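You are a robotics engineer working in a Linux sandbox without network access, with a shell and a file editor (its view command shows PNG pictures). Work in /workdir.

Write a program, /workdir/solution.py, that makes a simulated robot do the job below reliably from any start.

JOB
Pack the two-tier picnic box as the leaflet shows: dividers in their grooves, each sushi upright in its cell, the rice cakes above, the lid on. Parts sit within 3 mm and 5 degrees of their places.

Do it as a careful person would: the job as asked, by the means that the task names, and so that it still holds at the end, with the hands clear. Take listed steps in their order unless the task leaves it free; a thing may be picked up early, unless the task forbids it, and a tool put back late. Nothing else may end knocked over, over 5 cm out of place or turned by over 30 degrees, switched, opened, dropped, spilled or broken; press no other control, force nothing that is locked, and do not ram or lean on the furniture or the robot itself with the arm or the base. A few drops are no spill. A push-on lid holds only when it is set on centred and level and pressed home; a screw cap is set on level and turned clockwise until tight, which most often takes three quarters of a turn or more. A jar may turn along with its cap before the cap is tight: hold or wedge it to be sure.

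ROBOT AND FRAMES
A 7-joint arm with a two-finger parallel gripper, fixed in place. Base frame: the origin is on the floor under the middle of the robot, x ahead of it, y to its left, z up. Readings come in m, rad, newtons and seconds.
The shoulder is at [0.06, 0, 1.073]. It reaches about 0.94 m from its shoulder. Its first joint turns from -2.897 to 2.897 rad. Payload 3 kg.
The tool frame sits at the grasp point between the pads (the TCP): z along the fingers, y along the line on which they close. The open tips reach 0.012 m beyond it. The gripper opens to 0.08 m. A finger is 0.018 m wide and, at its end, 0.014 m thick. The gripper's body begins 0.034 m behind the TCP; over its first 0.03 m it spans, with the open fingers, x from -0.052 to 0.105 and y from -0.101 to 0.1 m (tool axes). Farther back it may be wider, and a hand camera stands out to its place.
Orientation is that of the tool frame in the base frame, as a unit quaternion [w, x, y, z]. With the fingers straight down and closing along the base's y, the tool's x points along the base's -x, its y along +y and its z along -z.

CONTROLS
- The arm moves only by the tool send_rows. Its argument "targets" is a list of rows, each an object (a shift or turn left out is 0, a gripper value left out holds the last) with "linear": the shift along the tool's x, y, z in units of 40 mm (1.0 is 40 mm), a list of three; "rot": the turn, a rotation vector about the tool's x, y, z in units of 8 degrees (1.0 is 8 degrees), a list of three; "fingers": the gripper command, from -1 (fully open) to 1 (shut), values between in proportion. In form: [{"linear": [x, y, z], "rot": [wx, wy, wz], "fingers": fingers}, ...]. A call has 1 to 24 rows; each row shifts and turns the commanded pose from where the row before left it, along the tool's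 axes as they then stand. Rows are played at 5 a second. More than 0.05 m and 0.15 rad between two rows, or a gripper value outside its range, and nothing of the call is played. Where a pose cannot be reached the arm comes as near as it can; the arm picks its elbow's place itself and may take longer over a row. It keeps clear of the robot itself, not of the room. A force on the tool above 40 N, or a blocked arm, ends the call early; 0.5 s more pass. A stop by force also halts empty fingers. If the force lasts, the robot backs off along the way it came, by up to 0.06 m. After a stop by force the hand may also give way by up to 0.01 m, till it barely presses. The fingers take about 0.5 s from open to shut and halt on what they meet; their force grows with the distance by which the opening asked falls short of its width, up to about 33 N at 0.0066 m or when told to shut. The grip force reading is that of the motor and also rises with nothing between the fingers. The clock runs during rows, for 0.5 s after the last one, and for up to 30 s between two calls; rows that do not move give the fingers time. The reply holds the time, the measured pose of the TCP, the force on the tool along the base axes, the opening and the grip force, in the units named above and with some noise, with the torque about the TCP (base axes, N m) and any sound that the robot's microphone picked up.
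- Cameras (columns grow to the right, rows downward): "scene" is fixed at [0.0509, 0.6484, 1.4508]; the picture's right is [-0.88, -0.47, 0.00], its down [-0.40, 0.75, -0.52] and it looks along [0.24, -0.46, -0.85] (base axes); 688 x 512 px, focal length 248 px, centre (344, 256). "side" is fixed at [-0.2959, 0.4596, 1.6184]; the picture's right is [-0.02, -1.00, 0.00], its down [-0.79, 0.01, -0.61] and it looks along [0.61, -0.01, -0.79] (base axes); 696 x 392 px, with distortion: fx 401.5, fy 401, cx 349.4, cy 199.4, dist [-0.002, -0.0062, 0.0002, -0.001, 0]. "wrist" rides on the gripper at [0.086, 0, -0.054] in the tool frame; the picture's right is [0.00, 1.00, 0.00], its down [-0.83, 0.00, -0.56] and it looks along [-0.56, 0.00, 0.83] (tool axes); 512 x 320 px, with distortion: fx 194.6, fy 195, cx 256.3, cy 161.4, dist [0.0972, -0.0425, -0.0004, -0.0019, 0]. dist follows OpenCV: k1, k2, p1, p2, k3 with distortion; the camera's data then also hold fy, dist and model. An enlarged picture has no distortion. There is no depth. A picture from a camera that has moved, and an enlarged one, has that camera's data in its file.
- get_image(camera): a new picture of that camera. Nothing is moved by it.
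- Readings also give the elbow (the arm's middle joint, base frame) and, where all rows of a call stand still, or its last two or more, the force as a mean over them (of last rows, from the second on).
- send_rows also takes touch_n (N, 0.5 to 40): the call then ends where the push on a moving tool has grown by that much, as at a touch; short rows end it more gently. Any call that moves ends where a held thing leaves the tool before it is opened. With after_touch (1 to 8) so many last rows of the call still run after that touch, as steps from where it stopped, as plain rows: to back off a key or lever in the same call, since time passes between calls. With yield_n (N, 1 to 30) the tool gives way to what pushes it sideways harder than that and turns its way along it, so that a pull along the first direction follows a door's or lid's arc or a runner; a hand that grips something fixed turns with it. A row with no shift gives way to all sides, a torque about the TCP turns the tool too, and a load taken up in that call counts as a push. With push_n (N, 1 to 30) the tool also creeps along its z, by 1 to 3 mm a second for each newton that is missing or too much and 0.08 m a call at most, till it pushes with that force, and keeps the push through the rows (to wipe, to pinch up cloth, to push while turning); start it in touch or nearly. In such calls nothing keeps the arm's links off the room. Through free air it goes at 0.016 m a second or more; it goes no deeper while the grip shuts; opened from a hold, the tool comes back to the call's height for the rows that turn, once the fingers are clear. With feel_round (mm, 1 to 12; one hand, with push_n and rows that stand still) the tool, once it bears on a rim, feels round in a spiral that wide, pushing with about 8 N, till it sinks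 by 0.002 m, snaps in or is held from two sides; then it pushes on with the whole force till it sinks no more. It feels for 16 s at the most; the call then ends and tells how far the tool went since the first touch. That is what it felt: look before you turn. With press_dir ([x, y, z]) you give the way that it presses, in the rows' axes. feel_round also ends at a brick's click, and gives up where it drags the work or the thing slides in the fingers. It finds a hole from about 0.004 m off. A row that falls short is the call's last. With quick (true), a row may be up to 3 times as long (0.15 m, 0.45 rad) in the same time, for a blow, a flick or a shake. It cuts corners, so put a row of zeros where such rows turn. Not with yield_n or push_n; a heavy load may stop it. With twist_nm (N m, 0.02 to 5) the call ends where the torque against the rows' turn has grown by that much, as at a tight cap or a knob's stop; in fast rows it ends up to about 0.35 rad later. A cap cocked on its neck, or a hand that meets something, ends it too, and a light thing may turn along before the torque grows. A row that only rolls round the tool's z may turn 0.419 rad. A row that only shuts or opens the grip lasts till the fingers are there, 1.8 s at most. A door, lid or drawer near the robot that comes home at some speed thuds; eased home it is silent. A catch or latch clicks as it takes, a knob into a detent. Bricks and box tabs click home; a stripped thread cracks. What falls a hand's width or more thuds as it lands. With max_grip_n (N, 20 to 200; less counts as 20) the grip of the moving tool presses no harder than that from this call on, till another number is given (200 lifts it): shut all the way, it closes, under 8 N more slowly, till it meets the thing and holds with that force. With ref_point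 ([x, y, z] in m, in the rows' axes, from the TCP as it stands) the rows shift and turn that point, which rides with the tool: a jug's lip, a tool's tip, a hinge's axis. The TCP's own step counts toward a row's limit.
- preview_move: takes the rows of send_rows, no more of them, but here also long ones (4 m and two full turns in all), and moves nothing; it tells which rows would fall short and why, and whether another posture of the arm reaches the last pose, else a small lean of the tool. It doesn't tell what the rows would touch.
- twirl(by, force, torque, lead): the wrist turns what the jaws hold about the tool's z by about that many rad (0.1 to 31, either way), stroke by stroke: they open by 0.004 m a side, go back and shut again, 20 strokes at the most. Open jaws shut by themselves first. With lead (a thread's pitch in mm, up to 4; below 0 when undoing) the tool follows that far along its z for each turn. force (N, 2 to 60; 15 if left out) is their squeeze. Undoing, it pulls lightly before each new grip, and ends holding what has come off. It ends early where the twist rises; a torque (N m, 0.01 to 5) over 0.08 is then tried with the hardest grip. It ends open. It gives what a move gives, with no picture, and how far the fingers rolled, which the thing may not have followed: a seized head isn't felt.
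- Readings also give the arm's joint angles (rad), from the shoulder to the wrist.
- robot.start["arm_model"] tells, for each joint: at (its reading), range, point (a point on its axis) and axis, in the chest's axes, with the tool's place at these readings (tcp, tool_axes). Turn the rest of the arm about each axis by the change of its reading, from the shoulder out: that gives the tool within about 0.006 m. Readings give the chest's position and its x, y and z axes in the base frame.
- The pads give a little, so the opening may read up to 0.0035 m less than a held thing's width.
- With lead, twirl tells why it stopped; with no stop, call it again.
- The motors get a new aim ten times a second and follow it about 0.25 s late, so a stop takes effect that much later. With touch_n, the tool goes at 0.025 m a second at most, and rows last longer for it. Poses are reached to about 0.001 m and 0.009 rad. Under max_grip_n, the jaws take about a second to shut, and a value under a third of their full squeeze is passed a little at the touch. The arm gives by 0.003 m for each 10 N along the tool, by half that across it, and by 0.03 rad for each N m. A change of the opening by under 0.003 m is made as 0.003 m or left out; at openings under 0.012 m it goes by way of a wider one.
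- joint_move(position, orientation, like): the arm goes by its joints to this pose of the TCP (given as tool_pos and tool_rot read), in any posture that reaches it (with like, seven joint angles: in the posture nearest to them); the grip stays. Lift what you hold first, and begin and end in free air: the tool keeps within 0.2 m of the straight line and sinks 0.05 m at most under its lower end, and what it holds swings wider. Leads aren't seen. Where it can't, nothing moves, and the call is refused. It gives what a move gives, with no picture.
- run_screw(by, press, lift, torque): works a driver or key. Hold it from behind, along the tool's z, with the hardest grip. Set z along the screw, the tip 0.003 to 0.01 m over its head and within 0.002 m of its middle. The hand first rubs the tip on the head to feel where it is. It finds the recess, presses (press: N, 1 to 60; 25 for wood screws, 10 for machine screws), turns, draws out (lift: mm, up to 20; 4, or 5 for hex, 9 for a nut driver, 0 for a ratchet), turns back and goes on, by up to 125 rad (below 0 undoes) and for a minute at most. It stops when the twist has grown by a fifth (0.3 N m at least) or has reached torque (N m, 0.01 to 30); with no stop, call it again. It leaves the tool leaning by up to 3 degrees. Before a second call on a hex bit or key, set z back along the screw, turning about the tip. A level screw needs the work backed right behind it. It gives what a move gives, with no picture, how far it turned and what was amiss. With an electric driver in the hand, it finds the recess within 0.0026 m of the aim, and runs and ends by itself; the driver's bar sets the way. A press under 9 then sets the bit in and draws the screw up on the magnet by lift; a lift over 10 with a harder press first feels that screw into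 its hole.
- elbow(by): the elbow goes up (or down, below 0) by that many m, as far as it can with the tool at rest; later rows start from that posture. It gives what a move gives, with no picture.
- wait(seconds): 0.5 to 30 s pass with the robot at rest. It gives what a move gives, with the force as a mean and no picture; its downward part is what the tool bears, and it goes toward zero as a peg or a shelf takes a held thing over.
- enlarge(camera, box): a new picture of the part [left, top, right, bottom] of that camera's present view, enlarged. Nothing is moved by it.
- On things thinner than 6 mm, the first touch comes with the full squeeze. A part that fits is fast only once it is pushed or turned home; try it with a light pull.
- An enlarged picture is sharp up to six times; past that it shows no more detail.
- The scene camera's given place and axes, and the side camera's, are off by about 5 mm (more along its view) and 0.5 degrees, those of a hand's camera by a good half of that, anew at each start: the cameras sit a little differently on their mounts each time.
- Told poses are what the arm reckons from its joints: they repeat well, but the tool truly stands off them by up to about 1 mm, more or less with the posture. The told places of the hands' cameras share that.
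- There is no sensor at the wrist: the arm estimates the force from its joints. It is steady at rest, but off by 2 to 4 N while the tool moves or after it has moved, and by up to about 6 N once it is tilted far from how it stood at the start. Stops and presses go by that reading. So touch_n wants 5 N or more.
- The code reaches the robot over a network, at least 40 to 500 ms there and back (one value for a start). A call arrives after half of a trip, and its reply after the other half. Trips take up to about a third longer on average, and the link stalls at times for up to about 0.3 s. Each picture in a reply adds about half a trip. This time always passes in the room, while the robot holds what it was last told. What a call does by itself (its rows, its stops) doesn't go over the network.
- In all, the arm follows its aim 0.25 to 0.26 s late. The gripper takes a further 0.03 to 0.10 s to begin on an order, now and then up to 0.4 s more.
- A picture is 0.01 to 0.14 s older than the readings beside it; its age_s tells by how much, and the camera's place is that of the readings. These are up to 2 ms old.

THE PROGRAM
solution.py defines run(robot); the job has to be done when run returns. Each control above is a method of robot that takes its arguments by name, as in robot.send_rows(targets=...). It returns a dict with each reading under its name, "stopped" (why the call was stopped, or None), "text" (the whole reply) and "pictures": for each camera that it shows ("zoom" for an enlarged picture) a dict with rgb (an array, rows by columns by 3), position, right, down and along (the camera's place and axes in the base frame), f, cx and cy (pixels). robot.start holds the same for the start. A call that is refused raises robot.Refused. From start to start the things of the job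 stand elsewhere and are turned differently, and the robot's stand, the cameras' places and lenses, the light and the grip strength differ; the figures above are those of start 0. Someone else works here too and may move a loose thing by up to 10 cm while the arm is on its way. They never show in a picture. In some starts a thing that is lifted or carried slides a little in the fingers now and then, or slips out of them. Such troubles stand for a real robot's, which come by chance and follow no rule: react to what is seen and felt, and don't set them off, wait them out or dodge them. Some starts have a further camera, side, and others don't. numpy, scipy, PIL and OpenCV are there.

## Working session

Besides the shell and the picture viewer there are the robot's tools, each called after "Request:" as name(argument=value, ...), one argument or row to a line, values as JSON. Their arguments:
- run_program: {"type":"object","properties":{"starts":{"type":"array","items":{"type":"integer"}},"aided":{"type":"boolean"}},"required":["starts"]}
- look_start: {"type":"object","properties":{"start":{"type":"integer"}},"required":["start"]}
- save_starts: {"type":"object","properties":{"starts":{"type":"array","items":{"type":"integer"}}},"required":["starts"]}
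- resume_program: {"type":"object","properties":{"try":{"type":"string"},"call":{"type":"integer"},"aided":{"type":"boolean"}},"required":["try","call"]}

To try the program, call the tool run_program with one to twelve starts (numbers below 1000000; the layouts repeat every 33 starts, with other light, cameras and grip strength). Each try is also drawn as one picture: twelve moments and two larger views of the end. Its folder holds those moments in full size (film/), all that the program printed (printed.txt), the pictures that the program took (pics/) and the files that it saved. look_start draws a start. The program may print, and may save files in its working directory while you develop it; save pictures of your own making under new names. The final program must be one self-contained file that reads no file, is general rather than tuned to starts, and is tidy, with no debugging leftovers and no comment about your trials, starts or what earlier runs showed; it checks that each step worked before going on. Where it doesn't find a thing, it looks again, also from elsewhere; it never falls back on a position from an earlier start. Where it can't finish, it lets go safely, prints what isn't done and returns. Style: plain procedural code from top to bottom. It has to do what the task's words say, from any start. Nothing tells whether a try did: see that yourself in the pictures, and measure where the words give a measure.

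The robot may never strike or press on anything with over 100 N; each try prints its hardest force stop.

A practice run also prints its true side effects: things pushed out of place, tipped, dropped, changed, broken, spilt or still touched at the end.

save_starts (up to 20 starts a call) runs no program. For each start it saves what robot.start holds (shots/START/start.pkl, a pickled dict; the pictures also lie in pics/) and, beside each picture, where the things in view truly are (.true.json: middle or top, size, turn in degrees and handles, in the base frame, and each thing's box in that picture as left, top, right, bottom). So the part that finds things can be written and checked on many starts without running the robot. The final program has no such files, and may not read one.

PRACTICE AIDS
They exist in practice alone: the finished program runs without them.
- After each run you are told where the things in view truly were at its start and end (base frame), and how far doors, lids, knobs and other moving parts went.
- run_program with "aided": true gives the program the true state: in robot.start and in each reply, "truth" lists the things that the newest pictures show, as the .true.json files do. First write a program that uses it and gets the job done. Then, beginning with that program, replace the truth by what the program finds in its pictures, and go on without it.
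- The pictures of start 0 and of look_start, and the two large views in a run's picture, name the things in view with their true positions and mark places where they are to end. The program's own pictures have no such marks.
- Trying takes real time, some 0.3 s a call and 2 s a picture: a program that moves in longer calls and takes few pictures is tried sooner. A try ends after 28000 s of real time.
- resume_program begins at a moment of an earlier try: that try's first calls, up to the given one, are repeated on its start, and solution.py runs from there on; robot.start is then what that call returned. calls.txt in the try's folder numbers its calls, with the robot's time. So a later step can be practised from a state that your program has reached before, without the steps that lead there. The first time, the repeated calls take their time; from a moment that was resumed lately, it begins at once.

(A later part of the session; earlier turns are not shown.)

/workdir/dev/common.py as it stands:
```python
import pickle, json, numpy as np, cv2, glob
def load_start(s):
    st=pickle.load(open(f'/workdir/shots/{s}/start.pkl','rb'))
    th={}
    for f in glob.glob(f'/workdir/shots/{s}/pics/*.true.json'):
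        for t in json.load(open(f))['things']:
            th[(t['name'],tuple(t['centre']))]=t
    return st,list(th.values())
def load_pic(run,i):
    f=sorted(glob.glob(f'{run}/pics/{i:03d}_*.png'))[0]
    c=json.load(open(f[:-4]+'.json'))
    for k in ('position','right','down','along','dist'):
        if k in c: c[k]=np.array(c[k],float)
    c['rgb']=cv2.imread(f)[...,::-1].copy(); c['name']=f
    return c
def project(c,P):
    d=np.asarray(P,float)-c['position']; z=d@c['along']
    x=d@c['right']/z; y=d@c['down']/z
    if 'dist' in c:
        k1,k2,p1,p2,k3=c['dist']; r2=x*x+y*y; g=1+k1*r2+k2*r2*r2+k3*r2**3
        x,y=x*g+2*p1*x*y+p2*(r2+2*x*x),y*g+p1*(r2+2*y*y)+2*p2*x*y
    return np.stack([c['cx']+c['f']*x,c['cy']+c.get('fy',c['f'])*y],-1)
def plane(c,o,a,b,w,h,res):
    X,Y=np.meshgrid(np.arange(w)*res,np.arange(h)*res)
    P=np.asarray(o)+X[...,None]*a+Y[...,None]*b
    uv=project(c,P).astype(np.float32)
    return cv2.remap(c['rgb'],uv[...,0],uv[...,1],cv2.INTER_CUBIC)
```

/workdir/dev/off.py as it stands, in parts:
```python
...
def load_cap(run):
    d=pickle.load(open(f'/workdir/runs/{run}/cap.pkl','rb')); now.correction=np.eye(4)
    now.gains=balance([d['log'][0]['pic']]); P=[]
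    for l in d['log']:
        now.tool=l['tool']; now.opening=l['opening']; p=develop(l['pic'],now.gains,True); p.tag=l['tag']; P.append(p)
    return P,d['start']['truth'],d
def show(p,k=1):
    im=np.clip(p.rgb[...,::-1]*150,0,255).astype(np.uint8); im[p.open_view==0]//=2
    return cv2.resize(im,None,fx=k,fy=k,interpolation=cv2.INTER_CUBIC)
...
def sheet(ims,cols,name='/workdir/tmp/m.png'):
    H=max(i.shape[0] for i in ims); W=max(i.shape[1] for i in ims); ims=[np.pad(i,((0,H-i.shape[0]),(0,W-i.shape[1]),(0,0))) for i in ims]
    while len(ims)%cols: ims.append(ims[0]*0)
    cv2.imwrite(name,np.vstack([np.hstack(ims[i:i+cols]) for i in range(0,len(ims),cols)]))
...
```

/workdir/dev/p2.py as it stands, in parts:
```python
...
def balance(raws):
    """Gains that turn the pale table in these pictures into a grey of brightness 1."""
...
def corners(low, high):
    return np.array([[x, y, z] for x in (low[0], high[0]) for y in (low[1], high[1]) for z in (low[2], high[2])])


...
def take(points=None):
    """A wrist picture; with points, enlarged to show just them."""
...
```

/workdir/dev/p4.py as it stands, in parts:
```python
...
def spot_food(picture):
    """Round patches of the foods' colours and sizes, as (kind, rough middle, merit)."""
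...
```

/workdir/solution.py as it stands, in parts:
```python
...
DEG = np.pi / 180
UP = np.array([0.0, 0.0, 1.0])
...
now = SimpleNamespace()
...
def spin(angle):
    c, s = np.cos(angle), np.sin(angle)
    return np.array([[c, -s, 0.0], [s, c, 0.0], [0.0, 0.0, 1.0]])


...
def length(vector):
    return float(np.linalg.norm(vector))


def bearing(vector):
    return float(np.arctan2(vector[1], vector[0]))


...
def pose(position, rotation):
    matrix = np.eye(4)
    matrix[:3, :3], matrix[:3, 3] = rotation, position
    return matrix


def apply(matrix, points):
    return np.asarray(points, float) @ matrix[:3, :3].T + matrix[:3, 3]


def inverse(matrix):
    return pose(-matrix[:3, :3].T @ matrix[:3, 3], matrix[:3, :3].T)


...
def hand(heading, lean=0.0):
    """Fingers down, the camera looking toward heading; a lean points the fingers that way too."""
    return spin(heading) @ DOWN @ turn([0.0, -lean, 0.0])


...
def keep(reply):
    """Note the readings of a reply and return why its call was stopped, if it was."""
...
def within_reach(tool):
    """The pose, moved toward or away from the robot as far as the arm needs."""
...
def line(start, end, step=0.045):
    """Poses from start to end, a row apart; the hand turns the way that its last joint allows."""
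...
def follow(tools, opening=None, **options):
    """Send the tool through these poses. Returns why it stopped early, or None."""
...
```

View /workdir/tmp/m.png

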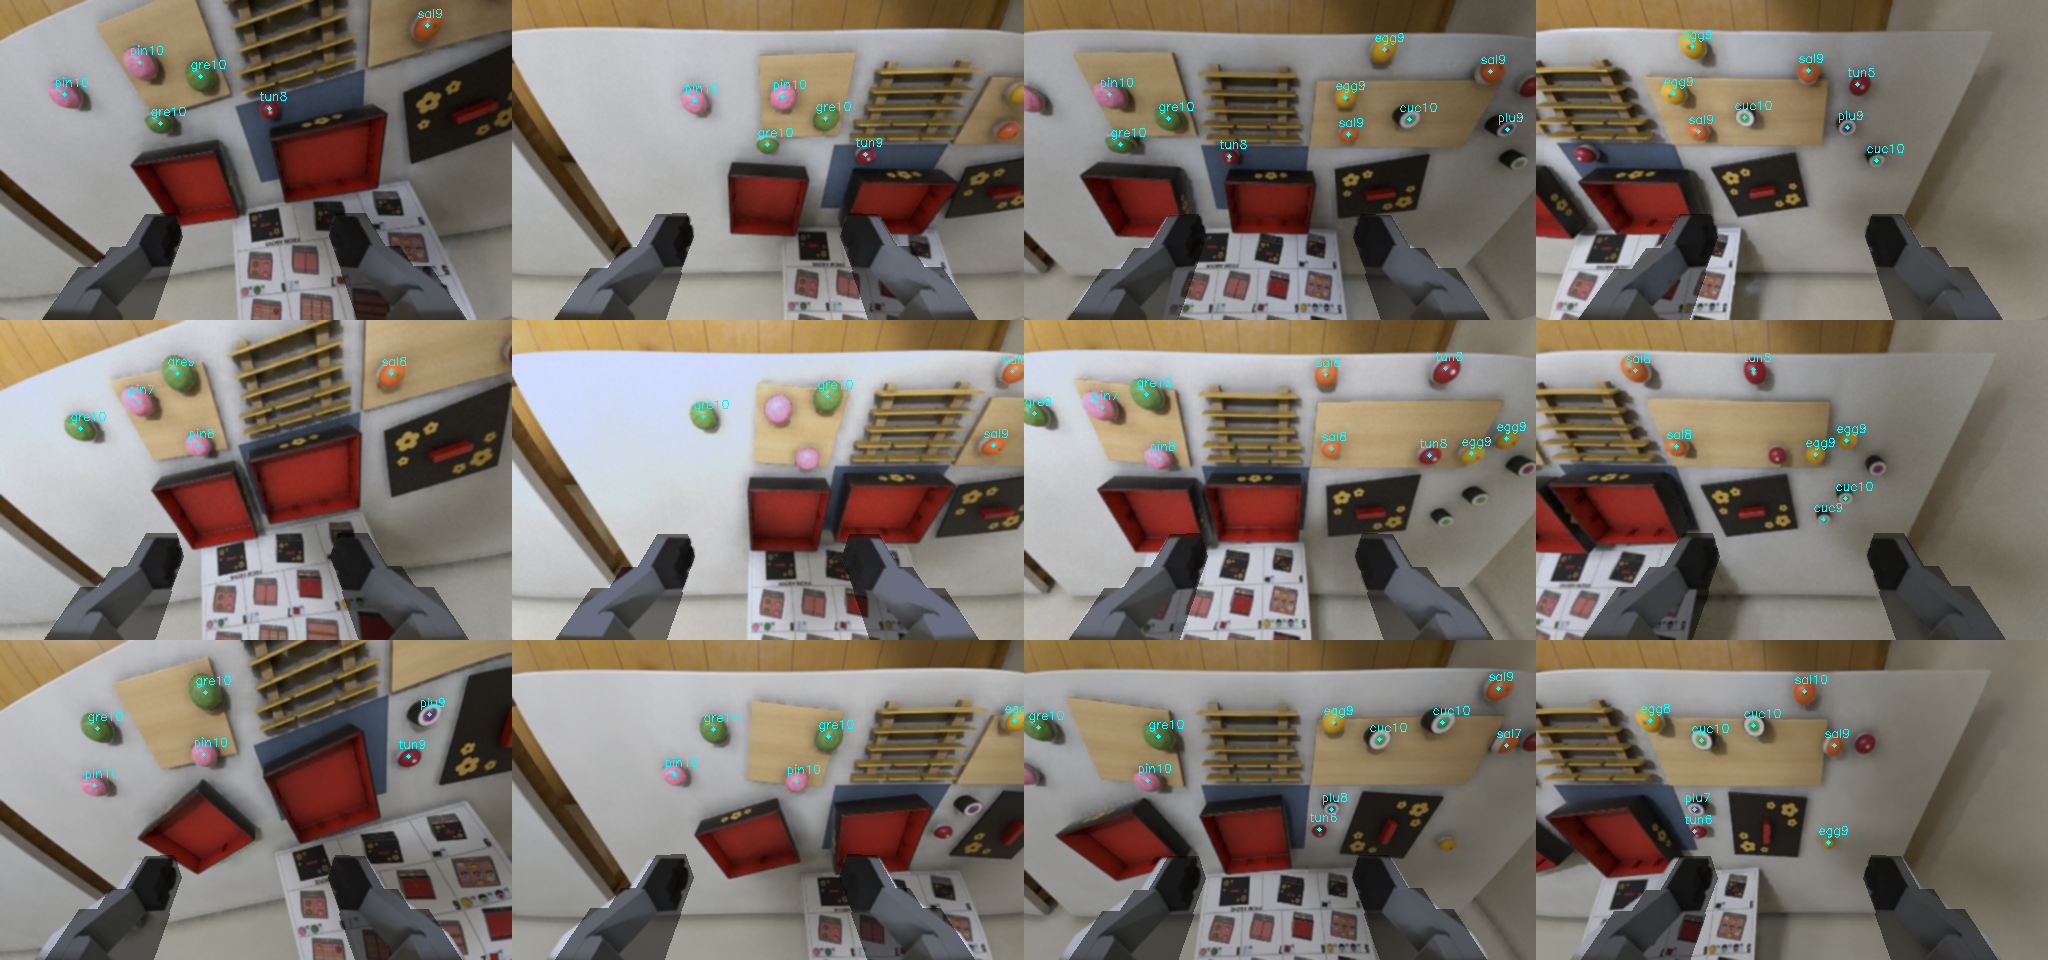

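```bash
cd /workdir && cat > dev/cap2.py <<'E'
CAM=np.array([0.086,0,-0.054]); ALONG=np.array([-0.56,0,0.828])
def aim(pt,dist,heading,lean=0):
    R=hand(heading,lean); return within_reach(pose(np.array(pt)-R@ALONG*dist-R@CAM, R))
LOG=[]
def go(T,opening=None):
    s=follow([within_reach(t) for t in line(now.tool,T)],opening)
    if s: print('go',s)
_dev=develop
def develop(raw,g,h):
    p=_dev(raw,g,h); p.raw=raw; return p
def shot(tag,pts=None,**k):
    p=take(pts); LOG.append(dict(tag=tag,pic=p.raw,tool=now.tool.copy(),opening=now.opening,**k)); return p
def box(c,h): return np.array(c)+corners(-np.ones(3)*h,np.ones(3)*h)
def run(robot):
    import pickle
    now.robot=robot; keep(robot.start); now.shoulder=np.array(robot.start['chest position'])+robot.start['arm_model']['point'][0]
    now.correction=np.eye(4); raw=robot.start['pictures']['wrist']; now.gains=balance([raw]); now.lens=develop(raw,now.gains,True); now.mount=inverse(now.tool)@now.lens.told; now.table=0.74
    T=robot.start['truth']; F=lambda n:[t for t in T if n in t['name']]
    lo=np.array(F('lower')[0]['centre']); up=np.array(F('upper')[0]['centre']); pl=F('plain')[0]; a=pl['yaw']*DEG
    u,v=spin(a).T[:2]; o=np.array(pl['centre'])+0.233*v; o[2]=0.74
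    mid=(lo+up)/2; h=bearing(mid-now.shoulder); p=mid-0.17*spin(h)[:,0]; p[2]=1.04
    go(pose(p,hand(h)),0.08); shot('first'); now.gains=balance([LOG[0]['pic']])
    h=bearing(lo-now.shoulder); rim=apply(pose(lo,spin(F('lower')[0]['yaw']*DEG)),corners([-.105,-.095,.025],[.105,.095,.025]))
    for dh,lean,dist in((-70,0,.25),(0,10,.22),(80,-10,.25),(165,-15,.25)):
        go(aim(lo+0.02*UP,dist,h+dh*DEG,lean*DEG)); shot('cal',rim)
    food=[]
    for du,op in((0.25,0.0),(-0.05,0.08),(-0.35,0.0)):
        go(within_reach(pose(o+du*u-0.21*v+0.30*UP,hand(a+90*DEG))),op)
        for f in spot_food(shot('survey')):
            if all(length(f[1]-g[1])>0.03 for g in food): food.append(f)
        shot('fing',apply(now.tool,corners([-.012,-op/2-.016,-.009],[.012,op/2+.016,.014])))
    for t in T:
        if 'tuna' in t['name'] and all(length(t['centre']-g[1])>0.03 for g in food): food.append(('tuna',np.array(t['centre']),1))
    tilted=[np.array(t['centre']) for t in T if t['tilt']>5]
    food.sort(key=lambda f:-any(length(f[1]-c)<0.025 for c in tilted)); seen=set(); todo=[]
    for f in food:
        if f[0] not in seen and length((f[1]-now.shoulder)[:2])<0.8: seen.add(f[0]); todo.append(f)
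    todo.sort(key=lambda f:bearing(f[1]),reverse=True)
    for k,c,_ in todo:
        for dh in(-35,35):
            go(within_reach(pose([c[0],c[1],0.865],hand(bearing(c-now.shoulder)+dh*DEG))),0.05); shot('food',box(c,0.027),kind=k,at=c)
    li=np.array(F('lid')[0]['centre']); go(aim(li,0.25,bearing(li-now.shoulder)),0.08); shot('lid',li+corners([-.12,-.12,0],[.12,.12,0]))
    shot('fing',apply(now.tool,corners([-.012,-.056,-.009],[.012,.056,.014])))
    rk=o-0.177*v+0.02*UP; go(within_reach(pose(rk+0.06*v+0.15*UP,hand(a+90*DEG)))); shot('rack',rk+corners([-.09,-.09,0],[.09,.09,0]))
    c=o-0.149*v+0.02*UP; go(within_reach(pose(c+0.085*UP,hand(a+180*DEG))),0.014); shot('div',c+np.array([-.1*u-.03*v,.1*u+.03*v,-.1*u+.03*v,.1*u-.03*v]))
    pickle.dump(dict(log=LOG,start=robot.start),open('cap.pkl','wb'))
E
cat dev/p[1-4].py dev/cap2.py > solution.py
```

```text
(no output)
```

Request:
run_program(
  starts=[33,36,37,38,39,41,43,44,46,48,49,50],
  aided=true,
)

```text
start 33: the program ran to its end; ended at 88 s after 55 calls; force stops 0; side effects: none; picture: runs/008_start33/film.png
truly, at the start (base frame, m): lower tier middle [0.548, 0.477, 0.767], turned -45.0 degrees; upper tier middle [0.839, 0.324, 0.765], turned -132.0 degrees; picnic box lid middle [0.431, 0.695, 0.754], turned -51.0 degrees; long notched divider middle [0.463, 0.392, 0.756], turned -45.0 degrees; long notched divider middle [0.443, 0.372, 0.756], turned -45.0 degrees; short notched divider middle [0.423, 0.352, 0.756], turned -45.0 degrees; short notched divider middle [0.403, 0.332, 0.756], turned -45.0 degrees; plain divider middle [0.383, 0.312, 0.756], turned -45.0 degrees; salmon sushi middle [0.247, 0.744, 0.754], turned 139.0 degrees; salmon sushi middle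 [0.062, 0.641, 0.754], turned 1.0 degrees; tuna sushi middle [0.163, 0.491, 0.754], turned -77.0 degrees; tuna sushi middle [0.217, 0.459, 0.754], turned -59.0 degrees; egg sushi middle [0.224, 0.537, 0.764], turned -61.0 degrees; egg sushi middle [0.284, 0.557, 0.764], turned 5.0 degrees; cucumber roll middle [0.238, 0.817, 0.753], turned -75.0 degrees; cucumber roll middle [0.121, 0.552, 0.753], turned -130.0 degrees
truly, at the end (base frame, m): lower tier middle [0.548, 0.477, 0.767], turned -45.0 degrees; upper tier middle [0.839, 0.324, 0.765], turned -132.0 degrees; picnic box lid middle [0.431, 0.695, 0.754], turned -51.0 degrees; long notched divider middle [0.463, 0.392, 0.756], turned -45.0 degrees; long notched divider middle [0.443, 0.372, 0.756], turned -45.0 degrees; short notched divider middle [0.423, 0.352, 0.756], turned -45.0 degrees; short notched divider middle [0.403, 0.332, 0.756], turned -45.0 degrees; plain divider middle [0.383, 0.312, 0.756], turned -45.0 degrees; salmon sushi middle [0.247, 0.744, 0.754], turned 139.0 degrees; salmon sushi middle [0.062, 0.641, 0.754], turned 1.0 degrees; tuna sushi middle [0.163, 0.491, 0.754], turned -77.0 degrees; tuna sushi middle [0.217, 0.459, 0.754], turned -59.0 degrees; egg sushi middle [0.224, 0.537, 0.764], turned -61.0 degrees; egg sushi middle [0.284, 0.557, 0.764], turned 5.0 degrees; cucumber roll middle [0.238, 0.817, 0.753], turned -75.0 degrees; cucumber roll middle [0.121, 0.552, 0.753], turned -130.0 degrees

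start 36: the program ran to its end; ended at 84 s after 54 calls; force stops 0; side effects: none; picture: runs/008_start36/film.png
truly, at the start (base frame, m): lower tier middle [0.644, 0.361, 0.767], turned -150.0 degrees; upper tier middle [0.863, 0.152, 0.765], turned 71.0 degrees; picnic box lid middle [0.453, 0.594, 0.754], turned -43.0 degrees; long notched divider middle [0.498, 0.286, 0.756], turned -45.0 degrees; long notched divider middle [0.478, 0.266, 0.756], turned -45.0 degrees; short notched divider middle [0.458, 0.246, 0.756], turned -45.0 degrees; short notched divider middle [0.438, 0.226, 0.756], turned -45.0 degrees; plain divider middle [0.419, 0.206, 0.756], turned -45.0 degrees; salmon sushi middle [0.225, 0.448, 0.764], turned 69.0 degrees; salmon sushi middle [0.143, 0.431, 0.754], turned -42.0 degrees; tuna sushi middle [0.276, 0.664, 0.754], turned 76.0 degrees; tuna sushi middle [0.344, 0.392, 0.764], turned 136.0 degrees; egg sushi middle [0.109, 0.521, 0.754], turned 50.0 degrees; egg sushi middle [0.306, 0.304, 0.754], turned -118.0 degrees; cucumber roll middle [0.173, 0.588, 0.753], turned -148.0 degrees; cucumber roll middle [0.195, 0.364, 0.753], turned 92.0 degrees
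truly, at the end (base frame, m): lower tier middle [0.644, 0.361, 0.767], turned -150.0 degrees; upper tier middle [0.863, 0.152, 0.765], turned 71.0 degrees; picnic box lid middle [0.453, 0.594, 0.754], turned -43.0 degrees; long notched divider middle [0.498, 0.286, 0.756], turned -45.0 degrees; long notched divider middle [0.478, 0.266, 0.756], turned -45.0 degrees; short notched divider middle [0.458, 0.246, 0.756], turned -45.0 degrees; short notched divider middle [0.438, 0.226, 0.756], turned -45.0 degrees; plain divider middle [0.419, 0.206, 0.756], turned -45.0 degrees; salmon sushi middle [0.225, 0.448, 0.764], turned 69.0 degrees; salmon sushi middle [0.143, 0.431, 0.754], turned -42.0 degrees; tuna sushi middle [0.276, 0.664, 0.754], turned 76.0 degrees; tuna sushi middle [0.344, 0.392, 0.764], turned 136.0 degrees; egg sushi middle [0.109, 0.521, 0.754], turned 50.0 degrees; egg sushi middle [0.306, 0.304, 0.754], turned -118.0 degrees; cucumber roll middle [0.173, 0.588, 0.753], turned -148.0 degrees; cucumber roll middle [0.195, 0.364, 0.753], turned 92.0 degrees

start 37: the program ran to its end; ended at 93 s after 54 calls; force stops 0; side effects: none; picture: runs/008_start37/film.png
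truly, at the start (base frame, m): lower tier middle [0.537, 0.396, 0.767], turned 111.0 degrees; upper tier middle [0.712, 0.209, 0.765], turned 133.0 degrees; picnic box lid middle [0.381, 0.572, 0.754], turned -144.0 degrees; long notched divider middle [0.427, 0.286, 0.756], turned -45.0 degrees; long notched divider middle [0.407, 0.266, 0.756], turned -45.0 degrees; short notched divider middle [0.388, 0.246, 0.756], turned -45.0 degrees; short notched divider middle [0.368, 0.226, 0.756], turned -45.0 degrees; plain divider middle [0.348, 0.206, 0.756], turned -45.0 degrees; salmon sushi middle [0.038, 0.601, 0.754], turned -16.0 degrees; salmon sushi middle [0.195, 0.403, 0.764], turned -112.0 degrees; tuna sushi middle [0.151, 0.37, 0.754], turned 127.0 degrees; tuna sushi middle [0.114, 0.677, 0.754], turned -51.0 degrees; egg sushi middle [0.309, 0.361, 0.764], turned 26.0 degrees; egg sushi middle [0.254, 0.649, 0.754], turned 83.0 degrees; cucumber roll middle [0.206, 0.304, 0.753], turned 156.0 degrees; cucumber roll middle [0.137, 0.445, 0.763], turned 63.0 degrees
truly, at the end (base frame, m): lower tier middle [0.537, 0.396, 0.767], turned 111.0 degrees; upper tier middle [0.712, 0.209, 0.765], turned 133.0 degrees; picnic box lid middle [0.381, 0.572, 0.754], turned -144.0 degrees; long notched divider middle [0.427, 0.286, 0.756], turned -45.0 degrees; long notched divider middle [0.407, 0.266, 0.756], turned -45.0 degrees; short notched divider middle [0.388, 0.246, 0.756], turned -45.0 degrees; short notched divider middle [0.368, 0.226, 0.756], turned -45.0 degrees; plain divider middle [0.348, 0.206, 0.756], turned -45.0 degrees; salmon sushi middle [0.038, 0.601, 0.754], turned -16.0 degrees; salmon sushi middle [0.195, 0.403, 0.764], turned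 -112.0 degrees; tuna sushi middle [0.151, 0.37, 0.754], turned 127.0 degrees; tuna sushi middle [0.114, 0.677, 0.754], turned -51.0 degrees; egg sushi middle [0.309, 0.361, 0.764], turned 26.0 degrees; egg sushi middle [0.254, 0.649, 0.754], turned 83.0 degrees; cucumber roll middle [0.206, 0.304, 0.753], turned 156.0 degrees; cucumber roll middle [0.137, 0.445, 0.763], turned 63.0 degrees

start 38: the program ran to its end; ended at 89 s after 50 calls; force stops 0; side effects: none; picture: runs/008_start38/film.png
truly, at the start (base frame, m): lower tier middle [0.568, 0.377, 0.767], turned -140.0 degrees; upper tier middle [0.835, 0.193, 0.765], turned 69.0 degrees; picnic box lid middle [0.364, 0.567, 0.754], turned -41.0 degrees; long notched divider middle [0.427, 0.286, 0.756], turned -45.0 degrees; long notched divider middle [0.407, 0.266, 0.756], turned -45.0 degrees; short notched divider middle [0.388, 0.246, 0.756], turned -45.0 degrees; short notched divider middle [0.368, 0.226, 0.756], turned -45.0 degrees; plain divider middle [0.348, 0.206, 0.756], turned -45.0 degrees; salmon sushi middle [0.068, 0.699, 0.754], turned -22.0 degrees; salmon sushi middle [0.233, 0.361, 0.764], turned 120.0 degrees; tuna sushi middle [0.23, 0.462, 0.764], turned -79.0 degrees; tuna sushi middle [0.49, 0.487, 0.756], turned -41.0 degrees; egg sushi middle [0.145, 0.381, 0.754], turned -106.0 degrees; egg sushi middle [0.038, 0.637, 0.754], turned 148.0 degrees; cucumber roll middle [0.161, 0.501, 0.763], turned 163.0 degrees; cucumber roll middle [0.12, 0.454, 0.763], turned -83.0 degrees
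truly, at the end (base frame, m): lower tier middle [0.568, 0.377, 0.767], turned -140.0 degrees; upper tier middle [0.835, 0.193, 0.765], turned 69.0 degrees; picnic box lid middle [0.364, 0.567, 0.754], turned -41.0 degrees; long notched divider middle [0.427, 0.286, 0.756], turned -45.0 degrees; long notched divider middle [0.407, 0.266, 0.756], turned -45.0 degrees; short notched divider middle [0.388, 0.246, 0.756], turned -45.0 degrees; short notched divider middle [0.368, 0.226, 0.756], turned -45.0 degrees; plain divider middle [0.348, 0.206, 0.756], turned -45.0 degrees; salmon sushi middle [0.068, 0.699, 0.754], turned -22.0 degrees; salmon sushi middle [0.233, 0.361, 0.764], turned 120.0 degrees; tuna sushi middle [0.23, 0.462, 0.764], turned -79.0 degrees; tuna sushi middle [0.49, 0.487, 0.756], turned -41.0 degrees; egg sushi middle [0.145, 0.381, 0.754], turned -106.0 degrees; egg sushi middle [0.038, 0.637, 0.754], turned 148.0 degrees; cucumber roll middle [0.161, 0.501, 0.763], turned 163.0 degrees; cucumber roll middle [0.12, 0.454, 0.763], turned -83.0 degrees

start 39: the program ran to its end; ended at 95 s after 55 calls; force stops 0; side effects: none; picture: runs/008_start39/film.png
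truly, at the start (base frame, m): lower tier middle [0.643, 0.528, 0.767], turned 42.0 degrees; upper tier middle [0.778, 0.361, 0.765], turned -137.0 degrees; picnic box lid middle [0.456, 0.679, 0.754], turned -46.0 degrees; long notched divider middle [0.533, 0.392, 0.756], turned -45.0 degrees; long notched divider middle [0.513, 0.372, 0.756], turned -45.0 degrees; short notched divider middle [0.494, 0.352, 0.756], turned -45.0 degrees; short notched divider middle [0.474, 0.332, 0.756], turned -45.0 degrees; plain divider middle [0.454, 0.313, 0.756], turned -45.0 degrees; salmon sushi middle [0.286, 0.64, 0.764], turned -163.0 degrees; salmon sushi middle [0.199, 0.534, 0.754], turned 75.0 degrees; tuna sushi middle [0.349, 0.562, 0.764], turned -109.0 degrees; tuna sushi middle [0.402, 0.465, 0.764], turned 0.0 degrees; egg sushi middle [0.134, 0.652, 0.754], turned 31.0 degrees; egg sushi middle [0.369, 0.812, 0.754], turned -77.0 degrees; cucumber roll middle [0.357, 0.405, 0.759], turned 14.0 degrees; cucumber roll middle [0.253, 0.795, 0.753], turned 109.0 degrees
truly, at the end (base frame, m): lower tier middle [0.643, 0.528, 0.767], turned 42.0 degrees; upper tier middle [0.778, 0.361, 0.765], turned -137.0 degrees; picnic box lid middle [0.456, 0.679, 0.754], turned -46.0 degrees; long notched divider middle [0.533, 0.392, 0.756], turned -45.0 degrees; long notched divider middle [0.513, 0.372, 0.756], turned -45.0 degrees; short notched divider middle [0.494, 0.352, 0.756], turned -45.0 degrees; short notched divider middle [0.474, 0.332, 0.756], turned -45.0 degrees; plain divider middle [0.454, 0.313, 0.756], turned -45.0 degrees; salmon sushi middle [0.286, 0.64, 0.764], turned -163.0 degrees; salmon sushi middle [0.199, 0.534, 0.754], turned 75.0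 degrees; tuna sushi middle [0.349, 0.562, 0.764], turned -109.0 degrees; tuna sushi middle [0.402, 0.465, 0.764], turned 0.0 degrees; egg sushi middle [0.134, 0.652, 0.754], turned 31.0 degrees; egg sushi middle [0.369, 0.812, 0.754], turned -77.0 degrees; cucumber roll middle [0.357, 0.405, 0.759], turned 14.0 degrees; cucumber roll middle [0.253, 0.795, 0.753], turned 109.0 degrees

start 41: the program ran to its end; ended at 78 s after 54 calls; force stops 0; side effects: none; picture: runs/008_start41/film.png
truly, at the start (base frame, m): lower tier middle [0.69, 0.406, 0.767], turned -45.0 degrees; upper tier middle [0.908, 0.24, 0.765], turned 147.0 degrees; picnic box lid middle [0.569, 0.59, 0.754], turned 48.0 degrees; long notched divider middle [0.604, 0.321, 0.756], turned -45.0 degrees; long notched divider middle [0.584, 0.301, 0.756], turned -45.0 degrees; short notched divider middle [0.564, 0.281, 0.756], turned -45.0 degrees; short notched divider middle [0.545, 0.262, 0.756], turned -45.0 degrees; plain divider middle [0.525, 0.242, 0.756], turned -45.0 degrees; salmon sushi middle [0.514, 0.751, 0.754], turned 93.0 degrees; salmon sushi middle [0.386, 0.557, 0.764], turned -159.0 degrees; tuna sushi middle [0.215, 0.583, 0.754], turned 6.0 degrees; tuna sushi middle [0.482, 0.377, 0.764], turned 49.0 degrees; egg sushi middle [0.514, 0.423, 0.764], turned -165.0 degrees; egg sushi middle [0.413, 0.414, 0.764], turned 25.0 degrees; cucumber roll middle [0.399, 0.327, 0.753], turned 61.0 degrees; cucumber roll middle [0.302, 0.571, 0.763], turned -76.0 degrees
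truly, at the end (base frame, m): lower tier middle [0.69, 0.406, 0.767], turned -45.0 degrees; upper tier middle [0.908, 0.24, 0.765], turned 147.0 degrees; picnic box lid middle [0.569, 0.59, 0.754], turned 48.0 degrees; long notched divider middle [0.604, 0.321, 0.756], turned -45.0 degrees; long notched divider middle [0.584, 0.301, 0.756], turned -45.0 degrees; short notched divider middle [0.564, 0.281, 0.756], turned -45.0 degrees; short notched divider middle [0.545, 0.262, 0.756], turned -45.0 degrees; plain divider middle [0.525, 0.242, 0.756], turned -45.0 degrees; salmon sushi middle [0.514, 0.751, 0.754], turned 93.0 degrees; salmon sushi middle [0.386, 0.557, 0.764], turned -159.0 degrees; tuna sushi middle [0.215, 0.583, 0.754], turned 6.0 degrees; tuna sushi middle [0.482, 0.377, 0.764], turned 49.0 degrees; egg sushi middle [0.514, 0.423, 0.764], turned -165.0 degrees; egg sushi middle [0.413, 0.414, 0.764], turned 25.0 degrees; cucumber roll middle [0.399, 0.327, 0.753], turned 61.0 degrees; cucumber roll middle [0.302, 0.571, 0.763], turned -76.0 degrees

start 43: the program ran to its end; ended at 78 s after 54 calls; force stops 0; side effects: none; picture: runs/008_start43/film.png
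truly, at the start (base frame, m): lower tier middle [0.587, 0.386, 0.767], turned 134.0 degrees; upper tier middle [0.805, 0.201, 0.765], turned -53.0 degrees; picnic box lid middle [0.417, 0.559, 0.754], turned -47.0 degrees; long notched divider middle [0.498, 0.286, 0.756], turned -45.0 degrees; long notched divider middle [0.478, 0.266, 0.756], turned -45.0 degrees; short notched divider middle [0.458, 0.246, 0.756], turned -45.0 degrees; short notched divider middle [0.438, 0.226, 0.756], turned -45.0 degrees; plain divider middle [0.419, 0.206, 0.756], turned -45.0 degrees; salmon sushi middle [0.385, 0.344, 0.764], turned 50.0 degrees; salmon sushi middle [0.318, 0.686, 0.754], turned 109.0 degrees; tuna sushi middle [0.327, 0.281, 0.754], turned 166.0 degrees; tuna sushi middle [0.072, 0.541, 0.754], turned 116.0 degrees; egg sushi middle [0.379, 0.421, 0.764], turned -59.0 degrees; egg sushi middle [0.161, 0.42, 0.754], turned -110.0 degrees; cucumber roll middle [0.153, 0.571, 0.753], turned 2.0 degrees; cucumber roll middle [0.254, 0.433, 0.763], turned -44.0 degrees
truly, at the end (base frame, m): lower tier middle [0.587, 0.386, 0.767], turned 134.0 degrees; upper tier middle [0.805, 0.201, 0.765], turned -53.0 degrees; picnic box lid middle [0.417, 0.559, 0.754], turned -47.0 degrees; long notched divider middle [0.498, 0.286, 0.756], turned -45.0 degrees; long notched divider middle [0.478, 0.266, 0.756], turned -45.0 degrees; short notched divider middle [0.458, 0.246, 0.756], turned -45.0 degrees; short notched divider middle [0.438, 0.226, 0.756], turned -45.0 degrees; plain divider middle [0.419, 0.206, 0.756], turned -45.0 degrees; salmon sushi middle [0.385, 0.344, 0.764], turned 50.0 degrees; salmon sushi middle [0.318, 0.686, 0.754], turned 109.0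 degrees; tuna sushi middle [0.327, 0.281, 0.754], turned 166.0 degrees; tuna sushi middle [0.072, 0.541, 0.754], turned 116.0 degrees; egg sushi middle [0.379, 0.421, 0.764], turned -59.0 degrees; egg sushi middle [0.161, 0.42, 0.754], turned -110.0 degrees; cucumber roll middle [0.153, 0.571, 0.753], turned 2.0 degrees; cucumber roll middle [0.254, 0.433, 0.763], turned -44.0 degrees

start 44: the program ran to its end; ended at 81 s after 54 calls; force stops 0; side effects: none; picture: runs/008_start44/film.png
truly, at the start (base frame, m): lower tier middle [0.619, 0.477, 0.767], turned -45.0 degrees; upper tier middle [0.818, 0.341, 0.765], turned -42.0 degrees; picnic box lid middle [0.47, 0.676, 0.754], turned -40.0 degrees; long notched divider middle [0.533, 0.392, 0.756], turned -45.0 degrees; long notched divider middle [0.513, 0.372, 0.756], turned -45.0 degrees; short notched divider middle [0.494, 0.352, 0.756], turned -45.0 degrees; short notched divider middle [0.474, 0.332, 0.756], turned -45.0 degrees; plain divider middle [0.454, 0.312, 0.756], turned -45.0 degrees; salmon sushi middle [0.144, 0.755, 0.754], turned 171.0 degrees; salmon sushi middle [0.334, 0.805, 0.754], turned 9.0 degrees; tuna sushi middle [0.129, 0.669, 0.754], turned -156.0 degrees; tuna sushi middle [0.231, 0.494, 0.754], turned -133.0 degrees; egg sushi middle [0.258, 0.679, 0.764], turned 99.0 degrees; egg sushi middle [0.417, 0.465, 0.764], turned -146.0 degrees; cucumber roll middle [0.284, 0.559, 0.763], turned 29.0 degrees; cucumber roll middle [0.269, 0.78, 0.753], turned 116.0 degrees
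truly, at the end (base frame, m): lower tier middle [0.619, 0.477, 0.767], turned -45.0 degrees; upper tier middle [0.818, 0.341, 0.765], turned -42.0 degrees; picnic box lid middle [0.47, 0.676, 0.754], turned -40.0 degrees; long notched divider middle [0.533, 0.392, 0.756], turned -45.0 degrees; long notched divider middle [0.513, 0.372, 0.756], turned -45.0 degrees; short notched divider middle [0.494, 0.352, 0.756], turned -45.0 degrees; short notched divider middle [0.474, 0.332, 0.756], turned -45.0 degrees; plain divider middle [0.454, 0.312, 0.756], turned -45.0 degrees; salmon sushi middle [0.144, 0.755, 0.754], turned 171.0 degrees; salmon sushi middle [0.334, 0.805, 0.754], turned 9.0 degrees; tuna sushi middle [0.129, 0.669, 0.754], turned -156.0 degrees; tuna sushi middle [0.231, 0.494, 0.754], turned -133.0 degrees; egg sushi middle [0.258, 0.679, 0.764], turned 99.0 degrees; egg sushi middle [0.417, 0.465, 0.764], turned -146.0 degrees; cucumber roll middle [0.284, 0.559, 0.763], turned 29.0 degrees; cucumber roll middle [0.269, 0.78, 0.753], turned 116.0 degrees

start 46: the program ran to its end; ended at 85 s after 54 calls; force stops 0; side effects: none; picture: runs/008_start46/film.png
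truly, at the start (base frame, m): lower tier middle [0.619, 0.336, 0.767], turned -45.0 degrees; upper tier middle [0.821, 0.166, 0.765], turned -44.0 degrees; picnic box lid middle [0.453, 0.523, 0.754], turned -47.0 degrees; long notched divider middle [0.533, 0.25, 0.756], turned -45.0 degrees; long notched divider middle [0.513, 0.231, 0.756], turned -45.0 degrees; short notched divider middle [0.494, 0.211, 0.756], turned -45.0 degrees; short notched divider middle [0.474, 0.191, 0.756], turned -45.0 degrees; plain divider middle [0.454, 0.171, 0.756], turned -45.0 degrees; salmon sushi middle [0.234, 0.638, 0.754], turned 150.0 degrees; salmon sushi middle [0.388, 0.397, 0.764], turned -165.0 degrees; tuna sushi middle [0.238, 0.37, 0.754], turned -125.0 degrees; tuna sushi middle [0.36, 0.326, 0.764], turned -88.0 degrees; egg sushi middle [0.41, 0.716, 0.754], turned -7.0 degrees; egg sushi middle [0.173, 0.584, 0.754], turned -149.0 degrees; cucumber roll middle [0.294, 0.502, 0.763], turned 65.0 degrees; cucumber roll middle [0.349, 0.238, 0.753], turned 178.0 degrees
truly, at the end (base frame, m): lower tier middle [0.619, 0.336, 0.767], turned -45.0 degrees; upper tier middle [0.821, 0.166, 0.765], turned -44.0 degrees; picnic box lid middle [0.453, 0.523, 0.754], turned -47.0 degrees; long notched divider middle [0.533, 0.25, 0.756], turned -45.0 degrees; long notched divider middle [0.513, 0.231, 0.756], turned -45.0 degrees; short notched divider middle [0.494, 0.211, 0.756], turned -45.0 degrees; short notched divider middle [0.474, 0.191, 0.756], turned -45.0 degrees; plain divider middle [0.454, 0.171, 0.756], turned -45.0 degrees; salmon sushi middle [0.234, 0.638, 0.754], turned 150.0 degrees; salmon sushi middle [0.388, 0.397, 0.764], turned -165.0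 degrees; tuna sushi middle [0.238, 0.37, 0.754], turned -125.0 degrees; tuna sushi middle [0.36, 0.326, 0.764], turned -88.0 degrees; egg sushi middle [0.41, 0.716, 0.754], turned -7.0 degrees; egg sushi middle [0.173, 0.584, 0.754], turned -149.0 degrees; cucumber roll middle [0.294, 0.502, 0.763], turned 65.0 degrees; cucumber roll middle [0.349, 0.238, 0.753], turned 178.0 degrees

start 48: the program ran to its end; ended at 82 s after 54 calls; force stops 0; side effects: none; picture: runs/008_start48/film.png
truly, at the start (base frame, m): lower tier middle [0.69, 0.336, 0.767], turned -45.0 degrees; upper tier middle [0.913, 0.162, 0.765], turned -39.0 degrees; picnic box lid middle [0.539, 0.541, 0.754], turned -138.0 degrees; long notched divider middle [0.605, 0.249, 0.756], turned -45.0 degrees; long notched divider middle [0.584, 0.23, 0.756], turned -45.0 degrees; short notched divider middle [0.564, 0.211, 0.756], turned -45.0 degrees; short notched divider middle [0.545, 0.191, 0.756], turned -45.0 degrees; plain divider middle [0.525, 0.171, 0.756], turned -45.0 degrees; salmon sushi middle [0.443, 0.414, 0.764], turned -172.0 degrees; salmon sushi middle [0.335, 0.589, 0.754], turned 105.0 degrees; tuna sushi middle [0.446, 0.328, 0.764], turned 122.0 degrees; tuna sushi middle [0.62, 0.111, 0.754], turned -43.0 degrees; egg sushi middle [0.262, 0.508, 0.758], turned 6.0 degrees; egg sushi middle [0.335, 0.423, 0.764], turned -62.0 degrees; cucumber roll middle [0.452, 0.643, 0.753], turned -103.0 degrees; cucumber roll middle [0.431, 0.256, 0.758], turned -124.0 degrees
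truly, at the end (base frame, m): lower tier middle [0.69, 0.336, 0.767], turned -45.0 degrees; upper tier middle [0.913, 0.162, 0.765], turned -39.0 degrees; picnic box lid middle [0.539, 0.541, 0.754], turned -138.0 degrees; long notched divider middle [0.605, 0.249, 0.756], turned -45.0 degrees; long notched divider middle [0.584, 0.23, 0.756], turned -45.0 degrees; short notched divider middle [0.564, 0.211, 0.756], turned -45.0 degrees; short notched divider middle [0.545, 0.191, 0.756], turned -45.0 degrees; plain divider middle [0.525, 0.171, 0.756], turned -45.0 degrees; salmon sushi middle [0.443, 0.414, 0.764], turned -172.0 degrees; salmon sushi middle [0.335, 0.589, 0.754], turned 105.0 degrees; tuna sushi middle [0.446, 0.328, 0.764], turned 122.0 degrees; tuna sushi middle [0.62, 0.111, 0.754], turned -43.0 degrees; egg sushi middle [0.262, 0.508, 0.758], turned 6.0 degrees; egg sushi middle [0.335, 0.423, 0.764], turned -62.0 degrees; cucumber roll middle [0.452, 0.643, 0.753], turned -103.0 degrees; cucumber roll middle [0.431, 0.256, 0.758], turned -124.0 degrees

start 49: the program ran to its end; ended at 89 s after 54 calls; force stops 0; side effects: none; picture: runs/008_start49/film.png
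truly, at the start (base frame, m): lower tier middle [0.654, 0.442, 0.767], turned -45.0 degrees; upper tier middle [0.87, 0.279, 0.765], turned -39.0 degrees; picnic box lid middle [0.512, 0.629, 0.754], turned 33.0 degrees; long notched divider middle [0.569, 0.356, 0.756], turned -45.0 degrees; long notched divider middle [0.549, 0.336, 0.756], turned -45.0 degrees; short notched divider middle [0.529, 0.317, 0.756], turned -45.0 degrees; short notched divider middle [0.509, 0.297, 0.756], turned -45.0 degrees; plain divider middle [0.489, 0.277, 0.756], turned -45.0 degrees; salmon sushi middle [0.177, 0.63, 0.756], turned -155.0 degrees; salmon sushi middle [0.329, 0.394, 0.754], turned -41.0 degrees; tuna sushi middle [0.189, 0.677, 0.754], turned -64.0 degrees; tuna sushi middle [0.306, 0.603, 0.764], turned -27.0 degrees; egg sushi middle [0.318, 0.741, 0.754], turned 178.0 degrees; egg sushi middle [0.295, 0.453, 0.754], turned -145.0 degrees; cucumber roll middle [0.399, 0.362, 0.759], turned 17.0 degrees; cucumber roll middle [0.248, 0.715, 0.753], turned -10.0 degrees
truly, at the end (base frame, m): lower tier middle [0.654, 0.442, 0.767], turned -45.0 degrees; upper tier middle [0.87, 0.279, 0.765], turned -39.0 degrees; picnic box lid middle [0.512, 0.629, 0.754], turned 33.0 degrees; long notched divider middle [0.569, 0.356, 0.756], turned -45.0 degrees; long notched divider middle [0.549, 0.336, 0.756], turned -45.0 degrees; short notched divider middle [0.529, 0.317, 0.756], turned -45.0 degrees; short notched divider middle [0.509, 0.297, 0.756], turned -45.0 degrees; plain divider middle [0.489, 0.277, 0.756], turned -45.0 degrees; salmon sushi middle [0.177, 0.63, 0.756], turned -155.0 degrees; salmon sushi middle [0.329, 0.394, 0.754], turned -41.0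 degrees; tuna sushi middle [0.189, 0.677, 0.754], turned -64.0 degrees; tuna sushi middle [0.306, 0.603, 0.764], turned -27.0 degrees; egg sushi middle [0.318, 0.741, 0.754], turned 178.0 degrees; egg sushi middle [0.295, 0.453, 0.754], turned -145.0 degrees; cucumber roll middle [0.399, 0.362, 0.759], turned 17.0 degrees; cucumber roll middle [0.248, 0.715, 0.753], turned -10.0 degrees

start 50: the program ran to its end; ended at 82 s after 54 calls; force stops 0; side effects: none; picture: runs/008_start50/film.png
truly, at the start (base frame, m): lower tier middle [0.775, -0.15, 0.767], turned -90.0 degrees; upper tier middle [0.799, -0.414, 0.765], turned -86.0 degrees; picnic box lid middle [0.79, 0.1, 0.754], turned -92.0 degrees; long notched divider middle [0.654, -0.15, 0.756], turned -90.0 degrees; long notched divider middle [0.626, -0.15, 0.756], turned -90.0 degrees; short notched divider middle [0.598, -0.15, 0.756], turned -90.0 degrees; short notched divider middle [0.57, -0.15, 0.756], turned -90.0 degrees; plain divider middle [0.542, -0.15, 0.756], turned -90.0 degrees; salmon sushi middle [0.513, 0.035, 0.754], turned -62.0 degrees; salmon sushi middle [0.496, 0.157, 0.754], turned 139.0 degrees; tuna sushi middle [0.662, 0.158, 0.764], turned -77.0 degrees; tuna sushi middle [0.607, -0.018, 0.764], turned -57.0 degrees; egg sushi middle [0.894, 0.242, 0.754], turned 112.0 degrees; egg sushi middle [0.591, 0.24, 0.764], turned 41.0 degrees; cucumber roll middle [0.578, 0.319, 0.753], turned -106.0 degrees; cucumber roll middle [0.694, 0.301, 0.753], turned -85.0 degrees
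truly, at the end (base frame, m): lower tier middle [0.775, -0.15, 0.767], turned -90.0 degrees; upper tier middle [0.799, -0.414, 0.765], turned -86.0 degrees; picnic box lid middle [0.79, 0.1, 0.754], turned -92.0 degrees; long notched divider middle [0.654, -0.15, 0.756], turned -90.0 degrees; long notched divider middle [0.626, -0.15, 0.756], turned -90.0 degrees; short notched divider middle [0.598, -0.15, 0.756], turned -90.0 degrees; short notched divider middle [0.57, -0.15, 0.756], turned -90.0 degrees; plain divider middle [0.542, -0.15, 0.756], turned -90.0 degrees; salmon sushi middle [0.513, 0.035, 0.754], turned -62.0 degrees; salmon sushi middle [0.496, 0.157, 0.754], turned 139.0 degrees; tuna sushi middle [0.662, 0.158, 0.764], turned -77.0 degrees; tuna sushi middle [0.607, -0.018, 0.764], turned -57.0 degrees; egg sushi middle [0.894, 0.242, 0.754], turned 112.0 degrees; egg sushi middle [0.591, 0.24, 0.764], turned 41.0 degrees; cucumber roll middle [0.578, 0.319, 0.753], turned -106.0 degrees; cucumber roll middle [0.694, 0.301, 0.753], turned -85.0 degrees
```

```bash
cd /workdir
cat > tmp/t4.py <<'E'
import sys; sys.path.insert(0,'dev')
from off import *
import os
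ims=[]
for r in ('008_start33','008_start39','008_start49'):
    P,th,d=load_cap(r)
    for p,l in zip(P,d['log']):
        if l['tag'] in('food',):
            im=show(p)[:,96:416]; im=cv2.resize(im,(200,200),interpolation=cv2.INTER_AREA); ims.append(im)
    while len(ims)%14: ims.append(ims[0]*0)
sheet(ims,7)
E
python3 tmp/t4.py
```

```text
(no output)
```

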